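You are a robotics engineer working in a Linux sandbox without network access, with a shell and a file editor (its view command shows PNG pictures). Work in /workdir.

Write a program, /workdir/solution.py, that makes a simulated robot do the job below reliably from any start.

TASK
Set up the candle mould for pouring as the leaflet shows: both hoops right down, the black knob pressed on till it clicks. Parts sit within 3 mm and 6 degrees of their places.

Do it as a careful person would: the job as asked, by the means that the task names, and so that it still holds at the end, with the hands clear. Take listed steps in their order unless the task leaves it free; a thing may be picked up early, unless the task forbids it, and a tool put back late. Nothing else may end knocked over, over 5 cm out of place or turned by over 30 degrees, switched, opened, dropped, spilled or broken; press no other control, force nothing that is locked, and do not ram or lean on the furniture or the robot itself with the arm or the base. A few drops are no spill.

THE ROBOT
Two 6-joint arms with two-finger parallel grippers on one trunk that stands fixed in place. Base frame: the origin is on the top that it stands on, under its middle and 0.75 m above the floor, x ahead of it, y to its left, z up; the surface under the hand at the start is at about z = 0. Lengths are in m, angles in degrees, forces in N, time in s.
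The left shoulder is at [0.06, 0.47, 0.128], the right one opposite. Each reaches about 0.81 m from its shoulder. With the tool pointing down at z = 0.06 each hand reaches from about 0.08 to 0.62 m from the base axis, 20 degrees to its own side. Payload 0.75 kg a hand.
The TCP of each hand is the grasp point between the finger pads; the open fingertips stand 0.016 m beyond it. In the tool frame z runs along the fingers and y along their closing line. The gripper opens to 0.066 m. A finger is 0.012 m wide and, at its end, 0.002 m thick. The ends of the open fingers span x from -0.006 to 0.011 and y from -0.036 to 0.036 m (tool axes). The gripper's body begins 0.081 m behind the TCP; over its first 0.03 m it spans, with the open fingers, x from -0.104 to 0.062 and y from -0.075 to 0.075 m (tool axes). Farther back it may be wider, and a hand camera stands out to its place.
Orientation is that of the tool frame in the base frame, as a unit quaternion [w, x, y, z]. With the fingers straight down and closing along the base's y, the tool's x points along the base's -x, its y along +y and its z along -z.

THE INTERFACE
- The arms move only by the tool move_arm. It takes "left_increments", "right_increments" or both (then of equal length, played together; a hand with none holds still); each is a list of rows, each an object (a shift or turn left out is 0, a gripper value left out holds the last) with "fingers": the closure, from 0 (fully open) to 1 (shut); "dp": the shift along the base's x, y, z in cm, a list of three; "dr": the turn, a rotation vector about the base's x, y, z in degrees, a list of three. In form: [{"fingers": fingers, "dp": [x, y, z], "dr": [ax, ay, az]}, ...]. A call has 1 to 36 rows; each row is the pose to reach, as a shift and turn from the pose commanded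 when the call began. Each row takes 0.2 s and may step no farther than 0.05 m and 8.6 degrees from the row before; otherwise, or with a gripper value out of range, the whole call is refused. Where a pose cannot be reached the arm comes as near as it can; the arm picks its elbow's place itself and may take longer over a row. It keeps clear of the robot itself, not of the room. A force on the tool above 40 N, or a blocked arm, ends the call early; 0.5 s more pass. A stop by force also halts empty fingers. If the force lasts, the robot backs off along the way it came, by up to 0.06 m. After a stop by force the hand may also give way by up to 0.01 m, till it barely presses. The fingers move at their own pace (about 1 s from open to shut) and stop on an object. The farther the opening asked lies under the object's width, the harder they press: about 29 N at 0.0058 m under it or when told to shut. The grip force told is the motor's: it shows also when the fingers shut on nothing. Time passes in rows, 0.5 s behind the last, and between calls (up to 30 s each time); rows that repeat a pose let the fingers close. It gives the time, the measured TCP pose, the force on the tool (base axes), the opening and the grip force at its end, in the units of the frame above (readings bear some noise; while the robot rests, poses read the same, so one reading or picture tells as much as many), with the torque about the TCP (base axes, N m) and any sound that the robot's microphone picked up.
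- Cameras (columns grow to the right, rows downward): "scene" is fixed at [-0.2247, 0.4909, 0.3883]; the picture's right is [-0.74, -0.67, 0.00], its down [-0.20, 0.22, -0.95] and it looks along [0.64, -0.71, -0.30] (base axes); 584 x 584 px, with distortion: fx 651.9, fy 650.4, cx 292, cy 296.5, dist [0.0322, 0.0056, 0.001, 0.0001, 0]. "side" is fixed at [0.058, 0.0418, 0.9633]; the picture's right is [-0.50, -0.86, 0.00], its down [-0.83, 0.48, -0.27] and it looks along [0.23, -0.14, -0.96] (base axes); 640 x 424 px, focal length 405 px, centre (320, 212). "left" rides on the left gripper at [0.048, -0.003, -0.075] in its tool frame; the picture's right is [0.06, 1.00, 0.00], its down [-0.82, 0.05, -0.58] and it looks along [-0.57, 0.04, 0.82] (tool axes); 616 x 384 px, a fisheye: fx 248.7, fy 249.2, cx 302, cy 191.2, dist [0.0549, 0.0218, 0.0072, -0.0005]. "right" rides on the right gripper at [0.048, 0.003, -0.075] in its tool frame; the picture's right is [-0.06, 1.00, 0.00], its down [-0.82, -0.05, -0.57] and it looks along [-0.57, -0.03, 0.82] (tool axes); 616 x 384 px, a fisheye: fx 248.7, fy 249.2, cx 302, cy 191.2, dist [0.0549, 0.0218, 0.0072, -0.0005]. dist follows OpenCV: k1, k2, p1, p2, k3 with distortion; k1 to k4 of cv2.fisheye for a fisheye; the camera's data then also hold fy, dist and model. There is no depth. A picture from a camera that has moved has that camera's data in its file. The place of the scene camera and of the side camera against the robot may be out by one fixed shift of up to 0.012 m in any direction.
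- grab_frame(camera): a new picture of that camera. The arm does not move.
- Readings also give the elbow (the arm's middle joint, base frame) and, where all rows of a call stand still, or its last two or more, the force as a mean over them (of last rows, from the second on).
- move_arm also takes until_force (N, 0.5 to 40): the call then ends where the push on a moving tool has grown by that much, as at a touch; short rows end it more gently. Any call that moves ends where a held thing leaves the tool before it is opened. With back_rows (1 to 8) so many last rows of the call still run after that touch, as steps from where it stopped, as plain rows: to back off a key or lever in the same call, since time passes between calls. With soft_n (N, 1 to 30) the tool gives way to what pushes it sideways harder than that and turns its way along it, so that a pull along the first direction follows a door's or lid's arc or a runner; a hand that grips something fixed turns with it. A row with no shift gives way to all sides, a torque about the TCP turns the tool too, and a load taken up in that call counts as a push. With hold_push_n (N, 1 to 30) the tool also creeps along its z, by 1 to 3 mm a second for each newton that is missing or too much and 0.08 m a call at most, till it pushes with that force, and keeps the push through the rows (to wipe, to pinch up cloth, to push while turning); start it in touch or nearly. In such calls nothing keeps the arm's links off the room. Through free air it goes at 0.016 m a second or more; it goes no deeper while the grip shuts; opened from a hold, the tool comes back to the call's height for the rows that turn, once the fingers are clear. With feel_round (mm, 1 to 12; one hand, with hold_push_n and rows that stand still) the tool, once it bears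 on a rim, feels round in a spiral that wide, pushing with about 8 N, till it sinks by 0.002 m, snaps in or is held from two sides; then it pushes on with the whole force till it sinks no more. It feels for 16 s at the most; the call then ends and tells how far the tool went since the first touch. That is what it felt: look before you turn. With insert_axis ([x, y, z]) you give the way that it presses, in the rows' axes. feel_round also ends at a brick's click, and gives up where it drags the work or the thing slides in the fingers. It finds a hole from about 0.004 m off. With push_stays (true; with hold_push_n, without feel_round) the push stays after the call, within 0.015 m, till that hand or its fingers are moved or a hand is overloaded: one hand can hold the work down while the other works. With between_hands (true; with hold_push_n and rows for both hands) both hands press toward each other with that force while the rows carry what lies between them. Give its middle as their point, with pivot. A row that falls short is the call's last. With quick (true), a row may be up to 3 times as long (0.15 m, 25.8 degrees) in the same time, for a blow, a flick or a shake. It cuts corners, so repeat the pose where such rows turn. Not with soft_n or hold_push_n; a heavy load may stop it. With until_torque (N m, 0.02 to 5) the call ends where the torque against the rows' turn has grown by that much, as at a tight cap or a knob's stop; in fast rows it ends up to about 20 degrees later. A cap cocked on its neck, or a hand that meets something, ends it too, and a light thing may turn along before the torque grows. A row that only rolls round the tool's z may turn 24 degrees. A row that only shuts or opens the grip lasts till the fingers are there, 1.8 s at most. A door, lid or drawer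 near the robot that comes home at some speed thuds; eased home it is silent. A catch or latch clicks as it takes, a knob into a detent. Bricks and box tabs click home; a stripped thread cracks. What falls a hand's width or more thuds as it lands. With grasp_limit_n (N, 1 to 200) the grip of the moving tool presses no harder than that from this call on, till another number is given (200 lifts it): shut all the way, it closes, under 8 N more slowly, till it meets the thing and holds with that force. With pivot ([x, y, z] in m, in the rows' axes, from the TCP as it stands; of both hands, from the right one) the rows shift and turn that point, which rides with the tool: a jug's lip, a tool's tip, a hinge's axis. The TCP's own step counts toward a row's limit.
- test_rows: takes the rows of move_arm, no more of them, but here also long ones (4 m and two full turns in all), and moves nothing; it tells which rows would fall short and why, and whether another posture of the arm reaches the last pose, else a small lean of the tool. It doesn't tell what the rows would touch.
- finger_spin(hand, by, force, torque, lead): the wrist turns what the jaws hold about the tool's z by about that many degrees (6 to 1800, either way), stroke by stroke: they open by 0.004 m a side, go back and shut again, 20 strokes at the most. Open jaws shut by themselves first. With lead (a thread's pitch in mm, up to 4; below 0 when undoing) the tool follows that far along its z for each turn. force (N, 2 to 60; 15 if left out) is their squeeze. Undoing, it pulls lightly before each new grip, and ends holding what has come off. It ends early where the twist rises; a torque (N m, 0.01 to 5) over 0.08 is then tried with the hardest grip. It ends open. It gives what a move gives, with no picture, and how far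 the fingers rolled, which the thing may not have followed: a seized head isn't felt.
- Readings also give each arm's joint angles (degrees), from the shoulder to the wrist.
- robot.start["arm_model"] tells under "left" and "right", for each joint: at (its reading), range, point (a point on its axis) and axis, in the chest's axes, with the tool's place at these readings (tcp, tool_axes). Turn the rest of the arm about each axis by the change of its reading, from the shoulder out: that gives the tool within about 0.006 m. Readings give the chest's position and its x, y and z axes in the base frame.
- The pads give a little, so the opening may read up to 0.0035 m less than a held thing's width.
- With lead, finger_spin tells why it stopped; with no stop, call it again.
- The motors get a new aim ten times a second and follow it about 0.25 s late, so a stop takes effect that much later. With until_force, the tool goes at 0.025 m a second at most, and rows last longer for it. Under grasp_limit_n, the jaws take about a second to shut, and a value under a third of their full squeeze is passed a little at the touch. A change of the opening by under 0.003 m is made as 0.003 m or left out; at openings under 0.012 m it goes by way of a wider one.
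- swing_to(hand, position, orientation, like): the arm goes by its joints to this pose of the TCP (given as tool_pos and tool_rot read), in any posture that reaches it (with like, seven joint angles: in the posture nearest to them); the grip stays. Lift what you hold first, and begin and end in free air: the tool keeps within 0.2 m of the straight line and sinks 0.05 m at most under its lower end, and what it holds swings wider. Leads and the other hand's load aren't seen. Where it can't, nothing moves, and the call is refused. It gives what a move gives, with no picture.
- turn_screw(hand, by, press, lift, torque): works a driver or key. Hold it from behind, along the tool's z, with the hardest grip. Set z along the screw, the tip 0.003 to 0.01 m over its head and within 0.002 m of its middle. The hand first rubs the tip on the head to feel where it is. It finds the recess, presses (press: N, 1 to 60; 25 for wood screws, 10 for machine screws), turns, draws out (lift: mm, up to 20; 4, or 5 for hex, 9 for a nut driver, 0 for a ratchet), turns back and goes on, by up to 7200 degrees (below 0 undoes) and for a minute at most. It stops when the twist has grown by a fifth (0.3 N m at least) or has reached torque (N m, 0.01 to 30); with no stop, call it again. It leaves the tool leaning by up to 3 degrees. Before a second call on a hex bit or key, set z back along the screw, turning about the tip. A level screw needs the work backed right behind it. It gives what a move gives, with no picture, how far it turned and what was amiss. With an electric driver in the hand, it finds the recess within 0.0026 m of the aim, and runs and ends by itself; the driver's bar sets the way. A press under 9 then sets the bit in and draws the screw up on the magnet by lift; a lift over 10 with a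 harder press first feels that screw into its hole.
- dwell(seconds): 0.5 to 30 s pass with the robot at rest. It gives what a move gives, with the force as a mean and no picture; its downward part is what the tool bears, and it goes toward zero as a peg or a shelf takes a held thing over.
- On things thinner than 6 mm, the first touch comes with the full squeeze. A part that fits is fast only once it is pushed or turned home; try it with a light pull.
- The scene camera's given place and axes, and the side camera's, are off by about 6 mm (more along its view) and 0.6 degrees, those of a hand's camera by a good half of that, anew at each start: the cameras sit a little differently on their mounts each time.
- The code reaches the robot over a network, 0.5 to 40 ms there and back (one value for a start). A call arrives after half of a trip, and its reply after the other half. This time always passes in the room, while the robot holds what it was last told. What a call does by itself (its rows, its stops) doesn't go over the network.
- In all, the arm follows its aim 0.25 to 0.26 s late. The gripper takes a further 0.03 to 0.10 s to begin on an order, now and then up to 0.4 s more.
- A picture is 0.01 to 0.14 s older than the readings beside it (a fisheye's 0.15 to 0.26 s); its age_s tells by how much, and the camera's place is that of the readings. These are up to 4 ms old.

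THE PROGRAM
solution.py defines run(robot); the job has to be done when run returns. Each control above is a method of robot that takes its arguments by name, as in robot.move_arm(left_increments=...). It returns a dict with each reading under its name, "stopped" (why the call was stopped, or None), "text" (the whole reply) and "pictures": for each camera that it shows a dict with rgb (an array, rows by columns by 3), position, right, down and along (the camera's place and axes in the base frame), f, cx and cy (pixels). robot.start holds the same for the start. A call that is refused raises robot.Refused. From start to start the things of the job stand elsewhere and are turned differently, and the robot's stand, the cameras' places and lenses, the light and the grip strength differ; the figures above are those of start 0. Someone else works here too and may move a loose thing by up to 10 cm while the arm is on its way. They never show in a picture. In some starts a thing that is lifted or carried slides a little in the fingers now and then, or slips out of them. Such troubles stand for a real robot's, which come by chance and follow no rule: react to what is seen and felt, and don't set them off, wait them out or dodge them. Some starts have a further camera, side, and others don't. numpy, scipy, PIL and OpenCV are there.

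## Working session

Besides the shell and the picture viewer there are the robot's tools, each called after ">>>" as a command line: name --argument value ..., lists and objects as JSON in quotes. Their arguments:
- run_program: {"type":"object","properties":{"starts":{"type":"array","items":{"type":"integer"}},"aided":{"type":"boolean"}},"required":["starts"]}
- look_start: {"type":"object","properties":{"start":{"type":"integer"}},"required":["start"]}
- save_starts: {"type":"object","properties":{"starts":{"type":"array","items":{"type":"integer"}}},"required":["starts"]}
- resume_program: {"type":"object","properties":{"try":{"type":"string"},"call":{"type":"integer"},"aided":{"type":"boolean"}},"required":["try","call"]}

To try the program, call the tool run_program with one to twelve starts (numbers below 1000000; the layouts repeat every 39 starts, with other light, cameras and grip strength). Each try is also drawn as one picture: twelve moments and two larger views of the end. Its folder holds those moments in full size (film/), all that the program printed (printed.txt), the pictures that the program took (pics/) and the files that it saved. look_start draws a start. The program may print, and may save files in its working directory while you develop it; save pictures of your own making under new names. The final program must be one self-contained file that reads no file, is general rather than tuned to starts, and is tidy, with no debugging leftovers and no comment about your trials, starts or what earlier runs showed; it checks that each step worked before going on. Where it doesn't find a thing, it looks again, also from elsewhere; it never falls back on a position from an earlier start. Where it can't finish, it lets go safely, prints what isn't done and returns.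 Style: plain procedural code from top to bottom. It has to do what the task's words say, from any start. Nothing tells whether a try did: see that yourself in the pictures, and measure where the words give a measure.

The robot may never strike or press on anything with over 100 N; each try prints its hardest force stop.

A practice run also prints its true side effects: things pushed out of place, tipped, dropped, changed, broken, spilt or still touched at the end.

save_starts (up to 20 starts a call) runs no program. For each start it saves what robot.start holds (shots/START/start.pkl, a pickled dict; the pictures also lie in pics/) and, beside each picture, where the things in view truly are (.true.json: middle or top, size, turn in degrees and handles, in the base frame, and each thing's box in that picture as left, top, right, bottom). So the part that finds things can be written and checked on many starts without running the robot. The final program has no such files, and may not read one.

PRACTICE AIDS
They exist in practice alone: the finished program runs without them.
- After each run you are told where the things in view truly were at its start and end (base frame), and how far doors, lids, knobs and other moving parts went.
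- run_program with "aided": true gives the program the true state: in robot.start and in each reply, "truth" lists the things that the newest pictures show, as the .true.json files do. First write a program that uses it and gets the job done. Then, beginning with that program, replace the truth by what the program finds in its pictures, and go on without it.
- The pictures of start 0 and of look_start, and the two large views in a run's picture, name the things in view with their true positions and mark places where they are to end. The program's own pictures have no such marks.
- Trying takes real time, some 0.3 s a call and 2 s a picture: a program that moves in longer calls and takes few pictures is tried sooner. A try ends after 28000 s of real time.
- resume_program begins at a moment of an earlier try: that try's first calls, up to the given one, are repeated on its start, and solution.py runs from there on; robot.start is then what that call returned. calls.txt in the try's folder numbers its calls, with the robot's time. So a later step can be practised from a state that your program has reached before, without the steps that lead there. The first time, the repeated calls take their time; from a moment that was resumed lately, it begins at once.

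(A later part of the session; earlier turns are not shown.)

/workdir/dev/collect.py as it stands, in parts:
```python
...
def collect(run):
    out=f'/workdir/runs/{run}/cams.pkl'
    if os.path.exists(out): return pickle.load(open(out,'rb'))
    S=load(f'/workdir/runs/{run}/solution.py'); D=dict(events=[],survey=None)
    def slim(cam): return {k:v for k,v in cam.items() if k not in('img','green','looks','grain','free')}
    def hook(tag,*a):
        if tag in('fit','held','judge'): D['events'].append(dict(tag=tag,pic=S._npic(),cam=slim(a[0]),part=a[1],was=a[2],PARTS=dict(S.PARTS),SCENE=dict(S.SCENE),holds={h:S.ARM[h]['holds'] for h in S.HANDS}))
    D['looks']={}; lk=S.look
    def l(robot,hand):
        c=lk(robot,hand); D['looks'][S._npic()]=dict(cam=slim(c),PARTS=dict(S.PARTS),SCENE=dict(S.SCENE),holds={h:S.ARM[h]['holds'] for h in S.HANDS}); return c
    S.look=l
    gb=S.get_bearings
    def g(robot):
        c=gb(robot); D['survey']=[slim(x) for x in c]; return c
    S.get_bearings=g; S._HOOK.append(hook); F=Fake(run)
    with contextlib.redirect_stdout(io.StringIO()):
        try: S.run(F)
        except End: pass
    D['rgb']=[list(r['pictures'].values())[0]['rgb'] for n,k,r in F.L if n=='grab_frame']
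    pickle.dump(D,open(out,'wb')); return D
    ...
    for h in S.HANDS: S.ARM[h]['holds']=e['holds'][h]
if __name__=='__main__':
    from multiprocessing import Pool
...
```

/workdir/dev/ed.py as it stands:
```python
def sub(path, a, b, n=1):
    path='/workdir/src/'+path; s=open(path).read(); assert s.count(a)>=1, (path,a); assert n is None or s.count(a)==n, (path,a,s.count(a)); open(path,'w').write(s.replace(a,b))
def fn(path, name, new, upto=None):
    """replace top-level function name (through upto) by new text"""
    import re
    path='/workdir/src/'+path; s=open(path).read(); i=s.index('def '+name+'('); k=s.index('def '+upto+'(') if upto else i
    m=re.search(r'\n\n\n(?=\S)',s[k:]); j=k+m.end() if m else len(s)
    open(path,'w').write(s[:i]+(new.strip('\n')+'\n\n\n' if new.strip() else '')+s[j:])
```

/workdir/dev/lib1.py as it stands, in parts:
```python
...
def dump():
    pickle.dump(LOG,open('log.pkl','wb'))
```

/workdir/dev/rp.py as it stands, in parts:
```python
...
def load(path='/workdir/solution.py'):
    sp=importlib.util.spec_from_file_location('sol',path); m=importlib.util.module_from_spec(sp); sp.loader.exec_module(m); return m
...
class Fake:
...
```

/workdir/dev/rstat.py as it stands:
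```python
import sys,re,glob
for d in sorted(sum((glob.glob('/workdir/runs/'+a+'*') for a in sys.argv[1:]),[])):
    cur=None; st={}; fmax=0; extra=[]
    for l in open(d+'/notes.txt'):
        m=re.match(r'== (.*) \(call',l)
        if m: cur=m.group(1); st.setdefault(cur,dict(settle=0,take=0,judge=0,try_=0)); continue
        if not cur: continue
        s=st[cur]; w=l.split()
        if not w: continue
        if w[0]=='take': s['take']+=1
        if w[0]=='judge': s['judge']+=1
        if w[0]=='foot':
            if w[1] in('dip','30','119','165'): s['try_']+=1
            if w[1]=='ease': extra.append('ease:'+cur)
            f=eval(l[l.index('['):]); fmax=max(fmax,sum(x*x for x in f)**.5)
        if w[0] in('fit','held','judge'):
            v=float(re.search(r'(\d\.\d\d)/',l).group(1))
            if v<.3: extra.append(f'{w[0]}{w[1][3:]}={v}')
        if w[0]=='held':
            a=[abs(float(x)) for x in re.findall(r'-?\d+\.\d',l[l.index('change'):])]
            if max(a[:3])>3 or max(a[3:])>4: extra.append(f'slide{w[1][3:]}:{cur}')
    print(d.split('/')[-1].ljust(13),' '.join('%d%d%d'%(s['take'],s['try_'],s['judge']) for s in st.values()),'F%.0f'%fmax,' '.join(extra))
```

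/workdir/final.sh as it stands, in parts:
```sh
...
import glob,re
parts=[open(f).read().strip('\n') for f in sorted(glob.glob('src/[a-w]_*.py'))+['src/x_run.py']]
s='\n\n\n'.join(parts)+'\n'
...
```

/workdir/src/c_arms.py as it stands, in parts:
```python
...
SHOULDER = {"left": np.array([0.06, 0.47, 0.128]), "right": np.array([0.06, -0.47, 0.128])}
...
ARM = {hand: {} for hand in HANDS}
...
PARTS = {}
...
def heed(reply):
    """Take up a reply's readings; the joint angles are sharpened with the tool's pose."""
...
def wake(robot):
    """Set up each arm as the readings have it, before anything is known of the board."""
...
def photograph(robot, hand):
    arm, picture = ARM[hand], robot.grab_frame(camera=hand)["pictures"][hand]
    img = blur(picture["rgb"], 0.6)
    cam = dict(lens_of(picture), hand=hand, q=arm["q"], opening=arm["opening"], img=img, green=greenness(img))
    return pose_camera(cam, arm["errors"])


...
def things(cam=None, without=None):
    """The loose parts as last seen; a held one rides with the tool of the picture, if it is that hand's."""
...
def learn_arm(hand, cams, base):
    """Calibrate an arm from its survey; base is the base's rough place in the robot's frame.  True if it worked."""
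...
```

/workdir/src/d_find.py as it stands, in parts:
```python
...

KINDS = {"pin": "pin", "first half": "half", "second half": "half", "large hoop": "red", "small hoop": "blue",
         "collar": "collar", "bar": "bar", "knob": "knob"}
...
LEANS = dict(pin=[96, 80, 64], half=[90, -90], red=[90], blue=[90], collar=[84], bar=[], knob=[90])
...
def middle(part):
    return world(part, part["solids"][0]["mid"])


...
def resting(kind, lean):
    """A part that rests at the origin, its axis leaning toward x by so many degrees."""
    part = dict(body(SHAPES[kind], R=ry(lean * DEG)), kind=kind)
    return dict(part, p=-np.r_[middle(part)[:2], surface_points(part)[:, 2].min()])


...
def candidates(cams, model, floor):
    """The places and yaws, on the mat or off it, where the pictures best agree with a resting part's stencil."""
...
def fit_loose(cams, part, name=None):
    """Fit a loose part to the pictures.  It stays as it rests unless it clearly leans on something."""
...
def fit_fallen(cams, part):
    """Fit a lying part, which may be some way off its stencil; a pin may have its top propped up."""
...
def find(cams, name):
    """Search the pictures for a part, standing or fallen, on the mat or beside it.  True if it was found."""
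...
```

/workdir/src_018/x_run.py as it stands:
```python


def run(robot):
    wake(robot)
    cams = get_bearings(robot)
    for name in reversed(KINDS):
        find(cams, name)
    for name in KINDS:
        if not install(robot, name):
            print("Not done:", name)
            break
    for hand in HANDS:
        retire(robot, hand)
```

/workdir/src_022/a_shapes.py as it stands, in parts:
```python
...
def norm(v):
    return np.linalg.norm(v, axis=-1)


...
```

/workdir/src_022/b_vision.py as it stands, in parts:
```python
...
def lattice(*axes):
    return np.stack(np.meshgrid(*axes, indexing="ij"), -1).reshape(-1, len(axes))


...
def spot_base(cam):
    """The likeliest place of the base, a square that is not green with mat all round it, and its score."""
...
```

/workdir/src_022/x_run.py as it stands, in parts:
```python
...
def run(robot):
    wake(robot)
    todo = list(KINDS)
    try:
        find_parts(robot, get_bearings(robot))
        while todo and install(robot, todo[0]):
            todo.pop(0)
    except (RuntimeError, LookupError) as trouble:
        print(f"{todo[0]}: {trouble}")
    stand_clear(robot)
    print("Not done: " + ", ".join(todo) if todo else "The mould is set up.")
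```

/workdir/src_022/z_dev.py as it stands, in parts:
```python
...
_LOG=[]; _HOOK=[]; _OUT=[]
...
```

View /workdir/pics/m2.png

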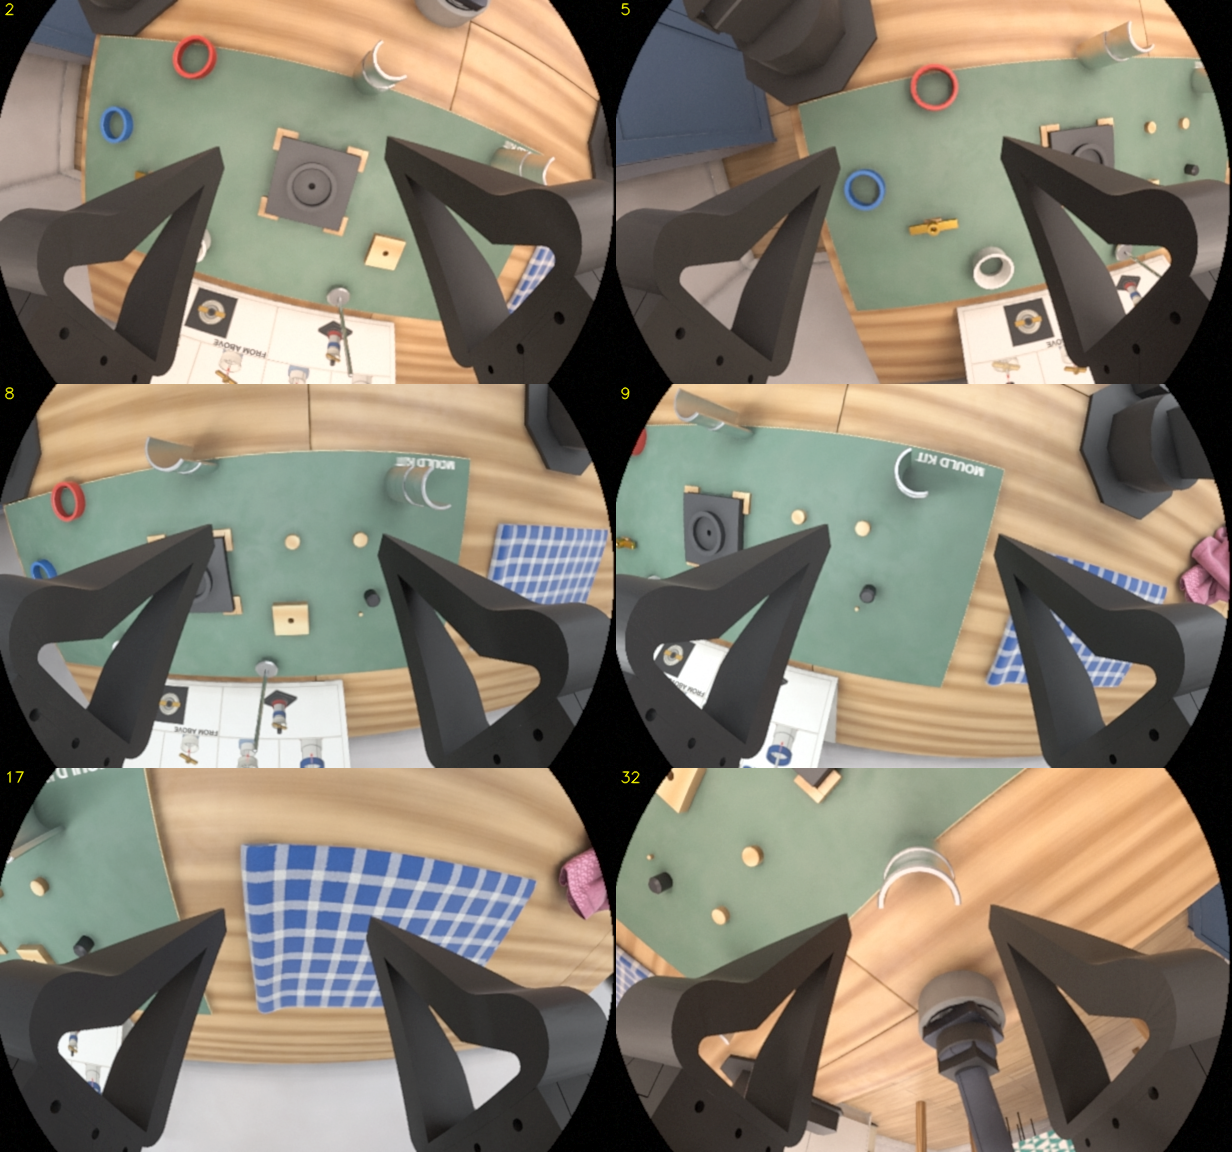

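```bash
cd /workdir/dev; ls ../runs/*/cams.pkl | wc -l; df -h /workdir | tail -1; cat > t23.py <<'EOF'
"""All candidates (true and false) in the first survey of runs"""
from collect import *
from multiprocessing import Pool
import glob
def first_survey(run):
    S=load(); F=Fake(run)
    with contextlib.redirect_stdout(io.StringIO()):
        # replay the pictures only
        S._LOG.clear(); S.wake(F); cams={'right':[],'left':[]}
        for n,k,r in F.L[1:26]:
            if n=='grab_frame':
                class R: grab_frame=staticmethod(lambda camera: r)
                cams[k['camera']].append(S.photograph(R,k['camera']))
            else: S.heed(r)
        base=max((S.spot_base(c) for c in cams['right']),key=lambda s:s[1])[0]
        assert S.learn_arm('right',cams['right'],base) and S.learn_arm('left',cams['left'],(S.SHOULDER['right']-S.ARM['right']['errors'][6:9])[:2])
    return S,cams['right']+cams['left']
def job(run):
    out=f'/workdir/runs/{run}/cands.pkl'
    if os.path.exists(out): return
    S,cams=first_survey(run)
    with contextlib.redirect_stdout(io.StringIO()):
        for name in reversed(S.KINDS): S.find(cams,name)
        P=dict(S.PARTS); res=[]
        for name in S.KINDS:
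            if name=='second half': continue
            kind=S.KINDS[name]; S.PARTS.clear(); S.PARTS.update({n:p for n,p in P.items() if p['kind']!=kind})
            for floor,lean in S.lattice([S.MAT,0],[0]+S.LEANS[kind]):
                for score,guess in S.candidates(cams,S.resting(kind,lean),floor):
                    if score>0.17 and all(S.norm((S.middle(guess)-S.middle(o))[:2])>0.02 for o in S.things()):
                        part=S.fit_fallen(cams,guess) if lean else S.fit_loose(cams,guess)
                        res.append(dict(kind=kind,floor=floor,lean=lean,score=score,fit=part['fit'],support=part['support'],mid=S.middle(part)))
    pickle.dump((res,{n:S.middle(p) for n,p in P.items()}),open(out,'wb'))
if __name__=='__main__':
    runs=sorted(os.path.basename(d) for a in sys.argv[1:] for d in glob.glob('/workdir/runs/'+a+'*'))
    with Pool(2) as p: p.map(job,runs,1)
EOF
export OMP_NUM_THREADS=1 OPENBLAS_NUM_THREADS=1; time timeout 570 python3 t23.py 022_start87 022_start81; ls ../runs/022_start87
```

```text
53
/dev/vda        252G   11G   72G  13% /
calls.txt
cams.pkl
cands.pkl
film
film.png
log.pkl
mark_101.pkl
mark_105.pkl
mark_112.pkl
mark_118.pkl
mark_125.pkl
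mark_138.pkl
mark_142.pkl
mark_148.pkl
mark_160.pkl
mark_164.pkl
mark_171.pkl
mark_182.pkl
mark_186.pkl
mark_194.pkl
mark_203.pkl
mark_207.pkl
mark_215.pkl
mark_226.pkl
mark_230.pkl
mark_238.pkl
mark_244.pkl
mark_248.pkl
mark_25.pkl
mark_254.pkl
mark_260.pkl
mark_270.pkl
mark_32.pkl
mark_45.pkl
mark_49.pkl
mark_52.pkl
mark_83.pkl
mark_89.pkl
notes.txt
pics
printed.txt
solution.py
real	1m14.870s
user	2m13.332s
sys	0m0.854s
```

```bash
cd /workdir; cp solution.py /tmp/sol_dev.py; cd dev; sed -i "s#S=load(); F=Fake(run)#S=load('/tmp/sol_dev.py'); F=Fake(run)#" t23.py; export OMP_NUM_THREADS=1 OPENBLAS_NUM_THREADS=1; nohup nice python3 t23.py 022 023 020 019 017 016 > /tmp/t23.log 2>&1 &
cd /workdir; python3 - <<'EOF'
import sys; sys.path.insert(0,'/workdir/dev')
from ed import *
sub('x_run.py','''            todo.pop(0)
    except (RuntimeError, LookupError) as trouble:''','''            todo.pop(0)
    except Exception as trouble:''')
EOF
./build.sh
```

```text
(no output)
```

>>> run_program --starts '[128,131,139,141,142,143,149,150,152,153,154,155]'

```text
start 128: the program ran to its end; ended at 594 s after 252 calls; force stops 0; side effects: none; picture: runs/025_start128/film.png
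truly, at the start (base frame, m): wick pin middle [0.397, 0.05, 0.087], turned -178.0 degrees; mould half middle [0.291, -0.01, 0.059], turned -176.0 degrees; mould half middle [0.238, 0.154, 0.059], turned -34.0 degrees; large hoop middle [0.302, -0.303, 0.017], turned 92.0 degrees; small hoop middle [0.293, -0.393, 0.017], turned 88.0 degrees; pouring collar middle [0.479, -0.105, 0.023], turned -24.0 degrees; centring bar middle [0.448, -0.398, 0.016], turned -32.0 degrees; wick knob middle [0.389, 0.172, 0.02], turned 162.0 degrees; mould base middle [0.365, -0.115, 0.022], turned -90.0 degrees; mould kit board middle [0.385, -0.115, 0.011], turned -90.0 degrees; mould leaflet middle [0.67, -0.115, 0.133], turned -90.0 degrees
truly, at the end (base frame, m): wick pin middle [0.365, -0.115, 0.093], turned 165.0 degrees; mould half middle [0.365, -0.127, 0.075], turned -90.0 degrees; mould half middle [0.365, -0.103, 0.075], turned 90.0 degrees; large hoop middle [0.366, -0.115, 0.043], turned 92.0 degrees; small hoop middle [0.365, -0.115, 0.095], turned 117.0 degrees; pouring collar middle [0.365, -0.115, 0.127], turned -9.0 degrees; centring bar middle [0.364, -0.115, 0.148], turned 89.0 degrees; wick knob middle [0.365, -0.115, 0.168], turned 116.0 degrees; tea towel middle [0.422, 0.5, 0.003], its own corners [[0.536, 0.667, 0.001], [0.531, 0.665, 0.003], [0.532, 0.658, 0.004], [0.532, 0.654, 0.006]], 26% lying open
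[136] small hoop: it isn't where it was
[252] The mould is set up.

start 131: the program ran to its end; ended at 603 s after 246 calls; force stops 0; side effects: none; picture: runs/025_start131/film.png
truly, at the start (base frame, m): wick pin middle [0.307, 0.041, 0.02], turned -119.0 degrees; mould half middle [0.277, 0.103, 0.059], turned -87.0 degrees; mould half middle [0.248, -0.105, 0.059], turned 140.0 degrees; large hoop middle [0.232, -0.221, 0.017], turned 19.0 degrees; small hoop middle [0.321, -0.289, 0.017], turned -96.0 degrees; pouring collar middle [0.522, -0.224, 0.023], turned 72.0 degrees; centring bar middle [0.429, -0.433, 0.016], turned -26.0 degrees; wick knob middle [0.413, 0.201, 0.02], turned 62.0 degrees; tea towel middle [0.421, 0.5, 0.003], its own corners [[0.536, 0.667, 0.001], [0.531, 0.665, 0.003], [0.532, 0.659, 0.004], [0.532, 0.654, 0.006]], 26% lying open; mould base middle [0.365, -0.115, 0.022], turned -90.0 degrees; mould kit board middle [0.385, -0.115, 0.011], turned -90.0 degrees
truly, at the end (base frame, m): wick pin middle [0.365, -0.115, 0.093], turned -35.0 degrees; mould half middle [0.365, -0.104, 0.075], turned 90.0 degrees; mould half middle [0.365, -0.126, 0.075], turned -90.0 degrees; large hoop middle [0.365, -0.115, 0.043], turned 19.0 degrees; small hoop middle [0.365, -0.115, 0.095], turned -81.0 degrees; pouring collar middle [0.365, -0.114, 0.127], turned 27.0 degrees; centring bar middle [0.365, -0.115, 0.148], turned 89.0 degrees; wick knob middle [0.365, -0.115, 0.168], turned 17.0 degrees; tea towel middle [0.421, 0.5, 0.003], its own corners [[0.536, 0.667, 0.001], [0.531, 0.665, 0.003], [0.532, 0.659, 0.004], [0.532, 0.654, 0.006]], 26% lying open
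[246] The mould is set up.

start 139: the program ran to its end; ended at 548 s after 227 calls; force stops 0; side effects: none; picture: runs/025_start139/film.png
truly, at the start (base frame, m): wick pin middle [0.544, 0.018, 0.051], turned -93.0 degrees; mould half middle [0.263, -0.045, 0.059], turned 28.0 degrees; mould half middle [0.243, 0.042, 0.059], turned 73.0 degrees; large hoop middle [0.243, -0.197, 0.017], turned 145.0 degrees; small hoop middle [0.273, -0.314, 0.017], turned -19.0 degrees; pouring collar middle [0.486, -0.113, 0.023], turned -61.0 degrees; centring bar middle [0.457, -0.415, 0.016], turned -83.0 degrees; wick knob middle [0.361, 0.168, 0.02], turned -149.0 degrees; mould base middle [0.365, -0.115, 0.022], turned -90.0 degrees; mould kit board middle [0.385, -0.115, 0.011], turned -90.0 degrees; mould leaflet middle [0.67, -0.115, 0.133], turned -90.0 degrees
truly, at the end (base frame, m): wick pin middle [0.365, -0.114, 0.093], turned -12.0 degrees; mould half middle [0.365, -0.103, 0.075], turned 90.0 degrees; mould half middle [0.365, -0.126, 0.075], turned -90.0 degrees; large hoop middle [0.366, -0.114, 0.043], turned 115.0 degrees; small hoop middle [0.365, -0.114, 0.095], turned -2.0 degrees; pouring collar middle [0.365, -0.114, 0.127], turned -16.0 degrees; centring bar middle [0.366, -0.114, 0.148], turned -90.0 degrees; wick knob middle [0.366, -0.114, 0.168], turned -164.0 degrees; tea towel middle [0.422, 0.5, 0.003], its own corners [[0.536, 0.667, 0.001], [0.531, 0.665, 0.003], [0.532, 0.658, 0.004], [0.532, 0.654, 0.006]], 26% lying open
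[227] The mould is set up.

start 141: the program ran to its end; ended at 582 s after 248 calls; force stops 0; side effects: none; picture: runs/025_start141/film.png
truly, at the start (base frame, m): wick pin middle [0.433, 0.088, 0.087], turned 95.0 degrees; mould half middle [0.272, -0.063, 0.059], turned -3.0 degrees; mould half middle [0.281, 0.12, 0.059], turned -177.0 degrees; large hoop middle [0.238, -0.16, 0.017], turned 8.0 degrees; small hoop middle [0.259, -0.346, 0.017], turned 59.0 degrees; pouring collar middle [0.517, 0.045, 0.023], turned -9.0 degrees; centring bar middle [0.445, -0.432, 0.016], turned 135.0 degrees; wick knob middle [0.437, 0.156, 0.02], turned -86.0 degrees; tea towel middle [0.422, 0.5, 0.003], its own corners [[0.536, 0.667, 0.001], [0.531, 0.665, 0.003], [0.532, 0.658, 0.004], [0.532, 0.654, 0.006]], 26% lying open; mould base middle [0.365, -0.115, 0.022], turned -90.0 degrees; mould kit board middle [0.385, -0.115, 0.011], turned -90.0 degrees
truly, at the end (base frame, m): wick pin middle [0.366, -0.115, 0.093], turned 86.0 degrees; mould half middle [0.366, -0.103, 0.075], turned 90.0 degrees; mould half middle [0.366, -0.126, 0.075], turned -90.0 degrees; large hoop middle [0.366, -0.114, 0.043], turned -33.0 degrees; small hoop middle [0.365, -0.115, 0.095], turned 73.0 degrees; pouring collar middle [0.366, -0.114, 0.127], turned -9.0 degrees; centring bar middle [0.366, -0.115, 0.148], turned -91.0 degrees; wick knob middle [0.366, -0.115, 0.168], turned -101.0 degrees; tea towel middle [0.422, 0.5, 0.003], its own corners [[0.536, 0.667, 0.001], [0.531, 0.665, 0.003], [0.532, 0.658, 0.004], [0.532, 0.654, 0.006]], 26% lying open
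[248] The mould is set up.

start 142: the program ran to its end; ended at 518 s after 222 calls; force stops 0; side effects: none; picture: runs/025_start142/film.png
truly, at the start (base frame, m): wick pin middle [0.343, -0.005, 0.087], turned -47.0 degrees; mould half middle [0.201, -0.109, 0.059], turned 64.0 degrees; mould half middle [0.204, -0.018, 0.059], turned -133.0 degrees; large hoop middle [0.203, -0.233, 0.017], turned -98.0 degrees; small hoop middle [0.221, -0.333, 0.017], turned -164.0 degrees; pouring collar middle [0.446, -0.138, 0.023], turned -112.0 degrees; centring bar middle [0.329, -0.349, 0.02], turned -148.0 degrees; wick knob middle [0.351, 0.176, 0.02], turned 123.0 degrees; tea towel middle [0.371, 0.5, 0.003], its own corners [[0.486, 0.667, 0.001], [0.481, 0.665, 0.003], [0.482, 0.659, 0.004], [0.482, 0.654, 0.006]], 26% lying open; thumb nut middle [0.465, -0.4, 0.667], turned -90.0 degrees; thumb nut middle [0.465, -0.345, 0.667], turned -90.0 degrees; thumb nut middle [0.465, -0.29, 0.667], turned -90.0 degrees; mould base middle [0.315, -0.115, 0.022], turned -90.0 degrees; mould kit board middle [0.335, -0.115, 0.011], turned -90.0 degrees; thumb nut middle [0.465, -0.235, 0.667], turned -90.0 degrees
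truly, at the end (base frame, m): wick pin middle [0.315, -0.115, 0.093], turned -47.0 degrees; mould half middle [0.316, -0.103, 0.075], turned 90.0 degrees; mould half middle [0.315, -0.126, 0.075], turned -89.0 degrees; large hoop middle [0.315, -0.115, 0.043], turned -57.0 degrees; small hoop middle [0.315, -0.114, 0.095], turned -150.0 degrees; pouring collar middle [0.315, -0.115, 0.127], turned -112.0 degrees; centring bar middle [0.315, -0.115, 0.148], turned -90.0 degrees; wick knob middle [0.315, -0.115, 0.168], turned 48.0 degrees; tea towel middle [0.371, 0.5, 0.003], its own corners [[0.486, 0.667, 0.001], [0.481, 0.665, 0.003], [0.482, 0.659, 0.004], [0.482, 0.654, 0.006]], 26% lying open
[88] large hoop: it isn't where it was
[222] The mould is set up.

start 143: the program ran to its end; ended at 639 s after 278 calls; force stops 0; side effects: none; picture: runs/025_start143/film.png
truly, at the start (base frame, m): wick pin middle [0.516, 0.001, 0.087], turned -110.0 degrees; mould half middle [0.276, -0.022, 0.059], turned 122.0 degrees; mould half middle [0.271, 0.037, 0.059], turned -154.0 degrees; large hoop middle [0.225, -0.25, 0.017], turned 162.0 degrees; small hoop middle [0.235, -0.34, 0.017], turned 88.0 degrees; pouring collar middle [0.463, -0.26, 0.023], turned 66.0 degrees; centring bar middle [0.458, -0.358, 0.016], turned -40.0 degrees; wick knob middle [0.444, 0.189, 0.02], turned 149.0 degrees; tea towel middle [0.422, 0.5, 0.003], its own corners [[0.536, 0.667, 0.001], [0.531, 0.665, 0.003], [0.532, 0.658, 0.004], [0.532, 0.654, 0.006]], 26% lying open; mould base middle [0.365, -0.115, 0.022], turned -90.0 degrees; mould kit board middle [0.385, -0.115, 0.011], turned -90.0 degrees; mould leaflet middle [0.668, -0.148,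 0.133], turned -90.0 degrees
truly, at the end (base frame, m): wick pin middle [0.365, -0.115, 0.093], turned -114.0 degrees; mould half middle [0.365, -0.127, 0.075], turned -90.0 degrees; mould half middle [0.365, -0.104, 0.075], turned 90.0 degrees; large hoop middle [0.365, -0.115, 0.043], turned 147.0 degrees; small hoop middle [0.364, -0.115, 0.095], turned 90.0 degrees; pouring collar middle [0.365, -0.115, 0.127], turned 80.0 degrees; centring bar middle [0.364, -0.115, 0.148], turned 90.0 degrees; wick knob middle [0.365, -0.115, 0.168], turned 108.0 degrees; tea towel middle [0.422, 0.5, 0.003], its own corners [[0.536, 0.667, 0.001], [0.531, 0.665, 0.003], [0.532, 0.658, 0.004], [0.532, 0.654, 0.006]], 26% lying open
[86] second half: the right arm was stopped: stopped in row 6 (right hand): the held thing left the tool; 
[278] The mould is set up.

start 149: the program ran to its end; ended at 641 s after 271 calls; force stops 0; side effects: none; picture: runs/025_start149/film.png
truly, at the start (base frame, m): wick pin middle [0.459, -0.108, 0.02], turned 29.0 degrees; mould half middle [0.235, -0.066, 0.059], turned 27.0 degrees; mould half middle [0.335, 0.204, 0.059], turned -103.0 degrees; large hoop middle [0.234, -0.18, 0.017], turned 104.0 degrees; small hoop middle [0.258, -0.266, 0.017], turned 33.0 degrees; pouring collar middle [0.44, -0.228, 0.023], turned -114.0 degrees; centring bar middle [0.46, -0.373, 0.016], turned -38.0 degrees; wick knob middle [0.484, 0.139, 0.02], turned 156.0 degrees; mould base middle [0.365, -0.115, 0.022], turned -90.0 degrees; mould kit board middle [0.385, -0.115, 0.011], turned -90.0 degrees; mould leaflet middle [0.67, -0.115, 0.133], turned -90.0 degrees
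truly, at the end (base frame, m): wick pin middle [0.365, -0.115, 0.093], turned 176.0 degrees; mould half middle [0.365, -0.126, 0.075], turned -89.0 degrees; mould half middle [0.365, -0.103, 0.075], turned 90.0 degrees; large hoop middle [0.365, -0.115, 0.043], turned 56.0 degrees; small hoop middle [0.365, -0.114, 0.095], turned 32.0 degrees; pouring collar middle [0.365, -0.115, 0.127], turned -128.0 degrees; centring bar middle [0.364, -0.116, 0.148], turned 90.0 degrees; wick knob middle [0.365, -0.115, 0.168], turned 97.0 degrees; tea towel middle [0.421, 0.5, 0.003], its own corners [[0.536, 0.667, 0.001], [0.531, 0.665, 0.003], [0.532, 0.659, 0.004], [0.532, 0.654, 0.006]], 26% lying open
[271] The mould is set up.

start 150: the program ran to its end; ended at 604 s after 258 calls; force stops 0; side effects: none; picture: runs/025_start150/film.png
truly, at the start (base frame, m): wick pin middle [0.483, -0.155, 0.087], turned 139.0 degrees; mould half middle [0.232, 0.012, 0.059], turned -144.0 degrees; mould half middle [0.299, 0.028, 0.059], turned 19.0 degrees; large hoop middle [0.256, -0.248, 0.017], turned -160.0 degrees; small hoop middle [0.247, -0.396, 0.017], turned 161.0 degrees; pouring collar middle [0.514, -0.249, 0.023], turned -84.0 degrees; centring bar middle [0.374, -0.445, 0.016], turned -137.0 degrees; wick knob middle [0.468, 0.122, 0.02], turned -114.0 degrees; tea towel middle [0.422, 0.45, 0.003], its own corners [[0.536, 0.617, 0.001], [0.531, 0.615, 0.003], [0.532, 0.609, 0.004], [0.532, 0.604, 0.006]], 26% lying open; mould base middle [0.365, -0.165, 0.022], turned -90.0 degrees; mould kit board middle [0.385, -0.165, 0.011], turned -90.0 degrees
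truly, at the end (base frame, m): wick pin middle [0.365, -0.165, 0.093], turned 140.0 degrees; mould half middle [0.365, -0.176, 0.075], turned -89.0 degrees; mould half middle [0.365, -0.153, 0.075], turned 90.0 degrees; large hoop middle [0.365, -0.165, 0.043], turned -84.0 degrees; small hoop middle [0.366, -0.165, 0.095], turned 177.0 degrees; pouring collar middle [0.365, -0.165, 0.127], turned -114.0 degrees; centring bar middle [0.365, -0.165, 0.148], turned -90.0 degrees; wick knob middle [0.365, -0.165, 0.168], turned -173.0 degrees; tea towel middle [0.422, 0.45, 0.003], its own corners [[0.536, 0.617, 0.001], [0.531, 0.615, 0.003], [0.532, 0.609, 0.004], [0.532, 0.604, 0.006]], 26% lying open; mould base middle [0.365, -0.165, 0.022], turned -90.0 degrees; mould kit board middle [0.385, -0.165, 0.011], turned -90.0 degrees
[168] bar: it isn't where it was
[258] The mould is set up.

start 152: the program ran to its end; ended at 574 s after 246 calls; force stops 0; side effects: none; picture: runs/025_start152/film.png
truly, at the start (base frame, m): wick pin middle [0.485, -0.016, 0.087], turned 8.0 degrees; mould half middle [0.328, 0.062, 0.059], turned -93.0 degrees; mould half middle [0.256, -0.072, 0.059], turned 92.0 degrees; large hoop middle [0.307, -0.303, 0.017], turned -112.0 degrees; small hoop middle [0.302, -0.424, 0.017], turned -27.0 degrees; pouring collar middle [0.484, -0.106, 0.023], turned 50.0 degrees; centring bar middle [0.467, -0.392, 0.016], turned -125.0 degrees; wick knob middle [0.387, 0.122, 0.02], turned -81.0 degrees; tea towel middle [0.421, 0.5, 0.003], its own corners [[0.536, 0.667, 0.001], [0.531, 0.665, 0.003], [0.532, 0.659, 0.004], [0.532, 0.654, 0.006]], 26% lying open; mould base middle [0.365, -0.115, 0.022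], turned -90.0 degrees; mould kit board middle [0.385, -0.115, 0.011], turned -90.0 degrees
truly, at the end (base frame, m): wick pin middle [0.365, -0.115, 0.093], turned 5.0 degrees; mould half middle [0.365, -0.127, 0.075], turned -89.0 degrees; mould half middle [0.365, -0.104, 0.075], turned 91.0 degrees; large hoop middle [0.365, -0.115, 0.043], turned -98.0 degrees; small hoop middle [0.365, -0.116, 0.095], turned 12.0 degrees; pouring collar middle [0.365, -0.115, 0.127], turned 66.0 degrees; centring bar middle [0.365, -0.115, 0.148], turned -90.0 degrees; wick knob middle [0.365, -0.115, 0.168], turned -112.0 degrees; tea towel middle [0.421, 0.5, 0.003], its own corners [[0.536, 0.667, 0.001], [0.531, 0.665, 0.003], [0.532, 0.659, 0.004], [0.532, 0.654, 0.006]], 26% lying open
[159] collar: it isn't where it was
[246] The mould is set up.

start 153: the program ran to its end; ended at 574 s after 237 calls; force stops 0; side effects: none; picture: runs/025_start153/film.png
truly, at the start (base frame, m): wick pin middle [0.379, -0.268, 0.087], turned 180.0 degrees; mould half middle [0.26, 0.09, 0.059], turned 34.0 degrees; mould half middle [0.25, 0.023, 0.059], turned 91.0 degrees; large hoop middle [0.301, -0.218, 0.017], turned 76.0 degrees; small hoop middle [0.304, -0.387, 0.017], turned 85.0 degrees; pouring collar middle [0.497, -0.236, 0.023], turned -62.0 degrees; centring bar middle [0.475, -0.394, 0.016], turned -113.0 degrees; wick knob middle [0.464, 0.172, 0.02], turned -149.0 degrees; tea towel middle [0.421, 0.5, 0.003], its own corners [[0.536, 0.667, 0.001], [0.531, 0.665, 0.003], [0.532, 0.659, 0.004], [0.532, 0.654, 0.006]], 26% lying open; mould base middle [0.365, -0.115, 0.022], turned -90.0 degrees; mould kit board middle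 [0.385, -0.115, 0.011], turned -90.0 degrees
truly, at the end (base frame, m): wick pin middle [0.366, -0.115, 0.093], turned -165.0 degrees; mould half middle [0.366, -0.126, 0.075], turned -90.0 degrees; mould half middle [0.366, -0.104, 0.075], turned 90.0 degrees; large hoop middle [0.365, -0.115, 0.043], turned -149.0 degrees; small hoop middle [0.365, -0.115, 0.095], turned 113.0 degrees; pouring collar middle [0.366, -0.115, 0.127], turned -12.0 degrees; centring bar middle [0.365, -0.115, 0.148], turned -90.0 degrees; wick knob middle [0.366, -0.115, 0.168], turned -179.0 degrees; tea towel middle [0.421, 0.5, 0.003], its own corners [[0.536, 0.667, 0.001], [0.531, 0.665, 0.003], [0.532, 0.659, 0.004], [0.532, 0.654, 0.006]], 26% lying open
[237] The mould is set up.

start 154: the program ran to its end; ended at 694 s after 298 calls; force stops 0; side effects: none; picture: runs/025_start154/film.png
truly, at the start (base frame, m): wick pin middle [0.362, -0.024, 0.087], turned 100.0 degrees; mould half middle [0.229, 0.077, 0.059], turned 121.0 degrees; mould half middle [0.278, 0.149, 0.059], turned 87.0 degrees; large hoop middle [0.248, -0.179, 0.017], turned 83.0 degrees; small hoop middle [0.322, -0.296, 0.017], turned 138.0 degrees; pouring collar middle [0.484, -0.064, 0.023], turned 61.0 degrees; centring bar middle [0.442, -0.36, 0.016], turned 88.0 degrees; wick knob middle [0.358, 0.158, 0.02], turned 14.0 degrees; mould base middle [0.365, -0.115, 0.022], turned -90.0 degrees; mould kit board middle [0.385, -0.115, 0.011], turned -90.0 degrees; ball finial middle [0.46, -0.16, 0.672], turned -90.0 degrees; mould leaflet middle [0.67, -0.115, 0.133], turned -90.0 degrees; pillar candle middle [0.46, -0.08, 0.695], turned -90.0 degrees
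truly, at the end (base frame, m): wick pin middle [0.365, -0.115, 0.093], turned 87.0 degrees; mould half middle [0.366, -0.103, 0.075], turned 90.0 degrees; mould half middle [0.365, -0.127, 0.075], turned -90.0 degrees; large hoop middle [0.365, -0.115, 0.043], turned 36.0 degrees; small hoop middle [0.366, -0.115, 0.095], turned 156.0 degrees; pouring collar middle [0.366, -0.115, 0.127], turned 61.0 degrees; centring bar middle [0.365, -0.115, 0.148], turned 91.0 degrees; wick knob middle [0.365, -0.115, 0.168], turned -91.0 degrees
[245] knob: it isn't where it was
[298] The mould is set up.

start 155: the program ran to its end; ended at 622 s after 264 calls; force stops 0; side effects: none; picture: runs/025_start155/film.png
truly, at the start (base frame, m): wick pin middle [0.437, 0.104, 0.087], turned 81.0 degrees; mould half middle [0.233, 0.118, 0.059], turned -156.0 degrees; mould half middle [0.233, 0.049, 0.059], turned -140.0 degrees; large hoop middle [0.279, -0.243, 0.017], turned -168.0 degrees; small hoop middle [0.262, -0.326, 0.017], turned 117.0 degrees; pouring collar middle [0.438, -0.265, 0.023], turned -128.0 degrees; centring bar middle [0.384, -0.366, 0.02], turned 50.0 degrees; wick knob middle [0.465, 0.209, 0.02], turned -80.0 degrees; tea towel middle [0.421, 0.5, 0.003], its own corners [[0.536, 0.667, 0.001], [0.531, 0.665, 0.003], [0.532, 0.659, 0.004], [0.532, 0.654, 0.006]], 26% lying open; mould base middle [0.365, -0.115, 0.022], turned -90.0 degrees; mould kit board middle [0.385, -0.115, 0.011], turned -90.0 degrees
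truly, at the end (base frame, m): wick pin middle [0.365, -0.115, 0.093], turned 166.0 degrees; mould half middle [0.365, -0.103, 0.075], turned 89.0 degrees; mould half middle [0.365, -0.126, 0.075], turned -91.0 degrees; large hoop middle [0.364, -0.115, 0.043], turned 178.0 degrees; small hoop middle [0.365, -0.114, 0.095], turned 125.0 degrees; pouring collar middle [0.365, -0.115, 0.127], turned -113.0 degrees; centring bar middle [0.365, -0.115, 0.148], turned 90.0 degrees; wick knob middle [0.365, -0.115, 0.168], turned -127.0 degrees; tea towel middle [0.421, 0.5, 0.003], its own corners [[0.536, 0.667, 0.001], [0.531, 0.665, 0.003], [0.532, 0.659, 0.004], [0.532, 0.654, 0.006]], 26% lying open
[236] knob: it isn't where it was
[264] The mould is set up.
```

```bash
cd /workdir; rm -rf src_025; cp -r src src_025; python3 dev/rstat.py 024 025; ls runs/*/cands.pkl | wc -l; cat /tmp/t23.log; grep -n -B3 -A22 "left the tool" runs/025_start143/notes.txt | cut -c1-160 | head -60
```

```text
024_start109  111 111 111 111 211 111 111 211 F10 fit46=0.06
024_start112  111 211 111 111 111 111 111 211 F6 
025_start128  111 111 211 111 211 111 111 211 F9 fit38=0.01
025_start131  111 111 211 111 111 111 111 211 F11 
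025_start139  111 111 111 111 111 111 111 211 F9 
025_start141  111 211 111 121 111 111 111 211 F10 slide14:pin
025_start142  111 111 111 211 111 111 111 211 F9 fit29=0.0
025_start143  111 111 311 111 111 111 111 211 F11 
025_start149  111 111 211 131 111 111 111 211 F10 fit12=0.29 fit13=0.24
025_start150  111 111 111 111 111 111 211 211 F7 fit47=0.0
025_start152  111 211 111 111 111 211 111 211 F10 fit44=0.01
025_start153  111 211 111 111 111 111 111 211 F9 
025_start154  111 211 211 111 111 111 212 411 F12 ease:bar fit65=0.0
025_start155  121 111 211 111 111 111 111 311 F9 fit59=0.0
35
32-  fit pic24 second half 0.59/231 (-84.3 156.9 8.7) moved (0.3 -0.3 0.9) (-0.0 -0.0 -0.2)
33-  settle 2 (-0.6 -0.3 -0.9)
34-  shut 40.0
35:  call 86 ['stopped in row 6 (right hand): the held thing left the tool; the commanded pose is now the measured one']
36:!! second half: the right arm was stopped: stopped in row 6 (right hand): the held thing left the tool; the commanded pose is now the measured one
37-== second half (call 86, pic 24)
38-== second half (call 94, pic 26)
39-  take second half 3.22 left tilt 0 open 56 pinch (8.0 0.0 90.0) (-60.0 170.4 9.0)
40-  fit pic27 second half 0.49/125 (-59.7 170.7 8.5) moved (0.3 0.4 -0.5) (0.1 -0.2 0.4)
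41-  fit pic28 second half 0.44/159 (-60.1 170.8 8.9) moved (-0.4 0.0 0.4) (0.2 0.0 0.0)
42-  settle 1 (-0.7 0.2 1.3)
43-  shut 40.5
44-== second half (call 103, pic 28)
45-  held pic29 second half 0.50/157 at (-120.4 118.9 30.3) change (-0.3 -1.2 -0.0) (0.7 0.1 -2.1)
46-  settle 1 (-1.5 -0.6 -0.4)
47-  foot put (-118.4 119.6 9.5) [0.4, 0.8, 0.4]
48-== second half (call 109, pic 29)
49-  take second half 0.08 right tilt 0 open 56 pinch (8.0 0.0 90.0) (-118.4 119.6 9.0)
50-  fit pic30 second half 0.70/205 (-118.0 119.7 9.1) moved (0.4 0.1 0.1) (0.1 -0.0 2.3)
51-  fit pic31 second half 0.73/282 (-118.0 119.8 8.6) moved (-0.1 0.1 -0.4) (0.1 -0.0 -0.2)
52-  settle 2 (0.7 0.6 3.1)
53-  shut 39.2
54-== second half (call 119, pic 31)
55-  held pic32 second half 0.73/268 at (-1.5 53.6 44.3) change (0.7 -0.1 -0.1) (0.0 0.2 0.2)
56-  held pic33 second half 0.62/168 at (-3.2 7.4 40.1) change (0.2 -0.0 0.2) (0.0 0.2 -0.1)
57-  settle 3 (-0.1 -0.5 0.9)
58-  foot 30 (-0.7 -0.7 28.3) [-1.7, -3.7, -2.5]
```

```bash
cd /workdir; sed -n '/== bar/,$p' runs/025_start154/notes.txt | cut -c1-150; echo; sed -n 1,16p runs/025_start149/notes.txt | cut -c1-150;  sed -n '/== large/,/== small/p' runs/025_start149/notes.txt | cut -c1-150; sed -n '/== large/,/== small/p' runs/025_start141/notes.txt | cut -c1-150
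```

```text
== bar (call 188, pic 52)
  take bar 2.24 right tilt 0 open 30 pinch (0.0 0.0 16.0) (76.9 -244.8 9.0)
  fit pic53 bar 0.70/114 (77.4 -245.0 8.4) moved (0.5 -0.1 -0.6) (0.7 -0.1 0.9)
  fit pic54 bar 0.62/143 (76.8 -245.3 9.9) moved (-0.5 -0.4 1.4) (-0.9 -0.8 -0.4)
  settle 1 (0.5 0.2 -1.3)
  shut 14.0
== bar (call 195, pic 54)
  held pic55 bar 0.41/77 at (1.7 0.8 180.0) change (-0.0 -0.1 0.4) (0.4 1.3 -1.0)
  settle 4 (0.6 -0.7 0.3)
  foot 165 (0.0 1.5 165.6) [5.8, 6.9, 2.2]
  foot 153 (-0.3 1.2 152.1) [5.8, 6.1, 1.7]
  foot 138 (-0.5 0.7 141.1) [3.5, 4.7, 5.0]
  settle 0 (0.3 -0.6 -0.6)
== bar (call 207, pic 55)
  judge pic57 bar 0.63/170 (-0.4 0.4 141.3) moved (-0.1 0.3 0.3) (-0.0 -0.7 5.3)
  take bar 2.29 right tilt 0 open 30 pinch (0.0 0.0 10.0) (-0.4 0.4 141.3)
  fit pic58 bar 0.60/119 (-0.2 0.9 139.5) moved (0.1 0.4 -1.8) (0.8 0.4 0.4)
  fit pic59 bar 0.60/140 (0.1 0.6 141.1) moved (0.4 -0.2 1.6) (-1.1 0.2 -0.6)
  settle 0 (0.2 -0.2 0.9)
  shut 15.0
  foot ease (0.1 1.9 140.7) [-0.4, -0.1, 5.6]
  settle 3 (0.4 -0.6 -0.5)
== bar (call 224, pic 59)
  judge pic61 bar 0.71/188 (-0.8 0.4 140.6) moved (-0.5 0.4 -0.4) (-0.1 -0.4 0.1)
== knob (call 228, pic 61)
  take knob 3.04 left tilt 0 open 34 pinch (0.0 0.0 12.0) (-6.7 273.8 9.0)
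  fit pic62 knob 0.86/93 (-6.7 273.3 9.5) moved (0.0 -0.6 0.5) (-0.0 -0.0 -0.0)
  fit pic63 knob 0.72/110 (-6.7 273.3 9.8) moved (-0.0 -0.0 0.3) (-0.1 -0.1 0.0)
  settle 0 (0.4 -0.7 -0.1)
  shut 18.5
== knob (call 235, pic 63)
  held pic64 knob 0.63/65 at (-120.7 119.4 30.1) change (0.2 -0.0 -0.1) (0.0 0.3 0.0)
  settle 1 (0.1 1.6 -0.7)
  foot put (-120.7 120.2 9.9) [-3.4, 8.2, -0.5]
== knob (call 241, pic 64)
  take knob 0.03 right tilt 0 open 34 pinch (0.0 0.0 12.0) (-120.7 120.2 9.0)
  fit pic65 knob 0.00/0 (-120.6 120.1 9.0) moved (0.2 -0.1 0.0) (0.0 0.0 0.0)
!! knob: it isn't where it was
== knob (call 245, pic 65)
== knob (call 251, pic 67)
  take knob 6.09 left tilt 30 open 34 pinch (0.0 0.0 13.7) (-76.9 44.4 9.0)
  fit pic68 knob 0.70/73 (-76.6 44.8 8.8) moved (0.3 0.4 -0.3) (-0.0 -0.0 -0.0)
  fit pic69 knob 0.77/111 (-77.0 44.9 9.4) moved (-0.4 0.1 0.6) (0.0 -0.1 -0.0)
  settle 2 (1.1 0.6 -0.7)
  shut 18.5
== knob (call 263, pic 69)
  held pic70 knob 0.77/80 at (-119.1 119.9 29.0) change (-0.9 -0.0 -0.8) (0.1 0.3 -0.1)
  settle 1 (-0.8 0.3 0.0)
  foot put (-119.8 119.7 9.0) [0.7, -1.8, 0.2]
== knob (call 270, pic 70)
  take knob 0.03 right tilt 0 open 34 pinch (0.0 0.0 12.0) (-119.8 119.7 9.0)
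  fit pic71 knob 0.69/76 (-120.8 119.7 9.0) moved (-1.0 -0.0 0.0) (-0.0 -0.0 0.0)
  fit pic72 knob 0.65/101 (-120.8 119.9 9.3) moved (0.0 0.2 0.3) (-0.0 0.0 -0.0)
  settle 1 (0.5 0.2 -0.5)
  shut 18.9
== knob (call 279, pic 72)
  held pic73 knob 0.67/71 at (1.4 0.2 187.3) change (-1.0 0.1 -0.2) (-0.0 -0.3 0.0)
  settle 4 (-0.2 -1.0 -0.7)
  foot 165 (-0.5 0.3 166.0) [-0.3, 0.8, 0.3]
  foot 156 (-0.1 0.5 158.9) [-0.1, -0.4, 0.4]
  foot 152 (0.5 1.2 158.8) [4.9, 6.3, 8.5]
  call 290 ['heard: snap']
  foot 148 (0.7 0.7 157.6) [2.6, 1.9, 7.9]
  settle 1 (0.2 0.3 -0.8)
== knob (call 293, pic 73)
  judge pic75 knob 0.73/114 (-0.4 0.0 157.1) moved (0.1 0.4 -0.4) (0.1 0.2 0.0)
!! The mould is set up.
cpu 57 s, calls 298, pictures 75

== pin (call 25, pic 11)
  take pin 6.62 right tilt 60 open 34 pinch (0.0 0.0 50.0) (90.5 83.2 27.2)
  fit pic12 pin 0.29/80 (92.4 83.3 27.4) moved (2.0 0.0 0.2) (0.2 -0.0 0.3)
  fit pic13 pin 0.24/108 (92.4 83.2 28.0) moved (-0.0 -0.1 0.6) (0.7 0.0 -0.1)
  settle 0 (0.7 0.7 -0.9)
  shut 4.7
== pin (call 32, pic 13)
  held pic14 pin 0.62/250 at (1.3 -0.6 39.5) change (0.9 0.1 0.3) (-0.0 3.0 0.2)
  settle 7 (0.3 0.6 1.0)
  foot dip (0.3 -1.1 21.1) [7.4, 5.1, -0.7]
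  foot 12.5 (0.2 -1.1 15.6) [2.0, -0.2, 1.7]
== pin (call 47, pic 14)
  judge pic16 pin 0.47/231 (-0.5 -0.6 15.3) moved (-0.7 -0.5 0.3) (-0.2 0.2 0.0)
== first half (call 52, pic 16)
  take first half 0.54 right tilt 0 open 56 pinch (8.0 0.0 90.0) (-140.6 44.7 8.8)
  fit pic17 first half 0.49/125 (-140.9 43.4 8.1) moved (-0.3 -1.2 -0.7) (-0.1 0.4 -0.1)
== large hoop (call 113, pic 31)
  take large hoop 0.05 right tilt 0 open 66 pinch (0.0 0.0 14.0) (-131.2 -65.8 12.0)
  fit pic32 large hoop 0.72/278 (-130.9 -65.2 9.8) moved (0.3 0.5 -2.2) (0.2 0.1 -0.0)
  fit pic33 large hoop 0.75/413 (-130.8 -65.8 9.7) moved (0.0 -0.5 -0.0) (0.5 0.3 -0.0)
  settle 2 (0.7 -0.6 -0.4)
  shut 55.0
== large hoop (call 121, pic 33)
  held pic34 large hoop 0.76/405 at (-0.8 -1.2 189.1) change (0.1 -0.0 -0.1) (0.1 -0.3 -0.0)
  held pic35 large hoop 0.76/397 at (-1.1 -1.8 132.1) change (-0.0 0.0 -0.0) (-0.1 -0.0 0.0)
  settle 1 (-0.1 -0.1 -0.8)
  foot 119 (0.5 0.5 118.5) [5.9, 6.5, 1.1]
  foot 105 (-0.6 -0.2 105.5) [0.7, 1.4, -0.7]
  foot 91 (0.0 0.2 91.1) [4.7, 5.0, 0.5]
  foot 81 (-0.6 -0.1 81.5) [0.1, -0.3, -0.8]
  foot 70 (0.5 0.7 73.7) [2.6, 2.9, 4.4]
  held pic36 large hoop 0.78/408 at (-1.5 -0.5 130.8) change (-0.0 -0.0 0.0) (-0.0 -0.0 -0.0)
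  settle 4 (0.5 0.1 -0.9)
  foot 119 (0.0 -0.4 119.1) [0.6, 0.4, 0.5]
  foot 105 (-0.8 -0.4 103.9) [-1.0, -1.6, -1.0]
  foot 91 (1.6 1.6 90.1) [4.3, 5.4, 1.2]
  foot 81 (-0.4 0.5 81.2) [-3.5, -2.8, -2.2]
  foot 70 (0.1 1.0 73.7) [-2.5, -2.7, 0.2]
  held pic37 large hoop 0.79/412 at (0.2 0.6 132.0) change (-0.0 0.0 -0.0) (0.0 0.0 0.0)
  settle 4 (0.5 -0.2 0.3)
  foot 119 (-1.2 -1.1 120.0) [1.1, 0.2, -0.5]
  foot 105 (-0.8 -0.6 104.3) [0.7, 0.4, 0.2]
  foot 91 (-1.8 -0.9 90.8) [-1.6, -1.6, -0.8]
  foot 81 (-1.4 -1.6 80.6) [-4.5, -3.8, -3.4]
  foot 70 (-1.8 -1.5 70.3) [1.5, 1.4, -1.1]
== large hoop (call 157, pic 37)
  judge pic39 large hoop 0.66/162 (-0.8 -0.2 34.9) moved (-0.3 0.4 -0.1) (0.2 -0.4 3.2)
== small hoop (call 161, pic 39)
== large hoop (call 106, pic 31)
  take large hoop 0.06 right tilt 0 open 66 pinch (0.0 0.0 14.0) (-127.0 -44.7 9.1)
  fit pic32 large hoop 0.74/282 (-127.0 -45.3 9.4) moved (0.0 -0.6 0.3) (-0.0 -0.0 -0.0)
  fit pic33 large hoop 0.81/428 (-127.0 -45.2 9.7) moved (0.0 0.1 0.3) (0.1 -0.1 0.0)
  settle 0 (-0.1 -0.2 -0.4)
  shut 55.1
== large hoop (call 112, pic 33)
  held pic34 large hoop 0.79/396 at (-0.9 -0.2 187.8) change (0.8 0.1 0.0) (-0.2 0.2 0.0)
  held pic35 large hoop 0.80/399 at (-0.1 -0.4 134.4) change (0.0 -0.0 0.1) (0.1 -0.0 -0.0)
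  settle 2 (0.2 0.2 -0.0)
  foot 119 (0.3 -0.3 118.7) [-1.0, 0.2, -1.7]
  foot 105 (0.9 1.0 105.5) [2.1, 2.4, -0.5]
  foot 91 (0.8 0.6 91.0) [0.2, 0.4, -0.5]
  foot 81 (0.5 0.7 81.1) [3.7, 4.5, 1.3]
  foot 70 (1.2 1.5 73.8) [0.3, 0.5, 3.5]
  held pic36 large hoop 0.80/395 at (0.1 0.2 132.0) change (0.5 -0.1 -0.1) (0.4 2.4 -0.0)
  settle 1 (0.2 0.4 0.3)
  foot 119 (-0.8 0.1 118.9) [0.0, 0.1, -0.5]
  foot 105 (1.0 1.7 105.4) [3.6, 4.0, 1.0]
  foot 91 (-1.3 -1.3 91.5) [-4.4, -3.8, -2.3]
  foot 81 (-0.2 0.1 81.4) [2.8, 2.6, 1.3]
  foot 70 (-0.1 0.1 70.4) [0.2, 1.2, -0.5]
== large hoop (call 133, pic 36)
  judge pic38 large hoop 0.78/200 (-0.1 0.9 35.8) moved (-0.1 0.7 0.8) (0.3 -0.4 0.1)
== small hoop (call 137, pic 38)
```

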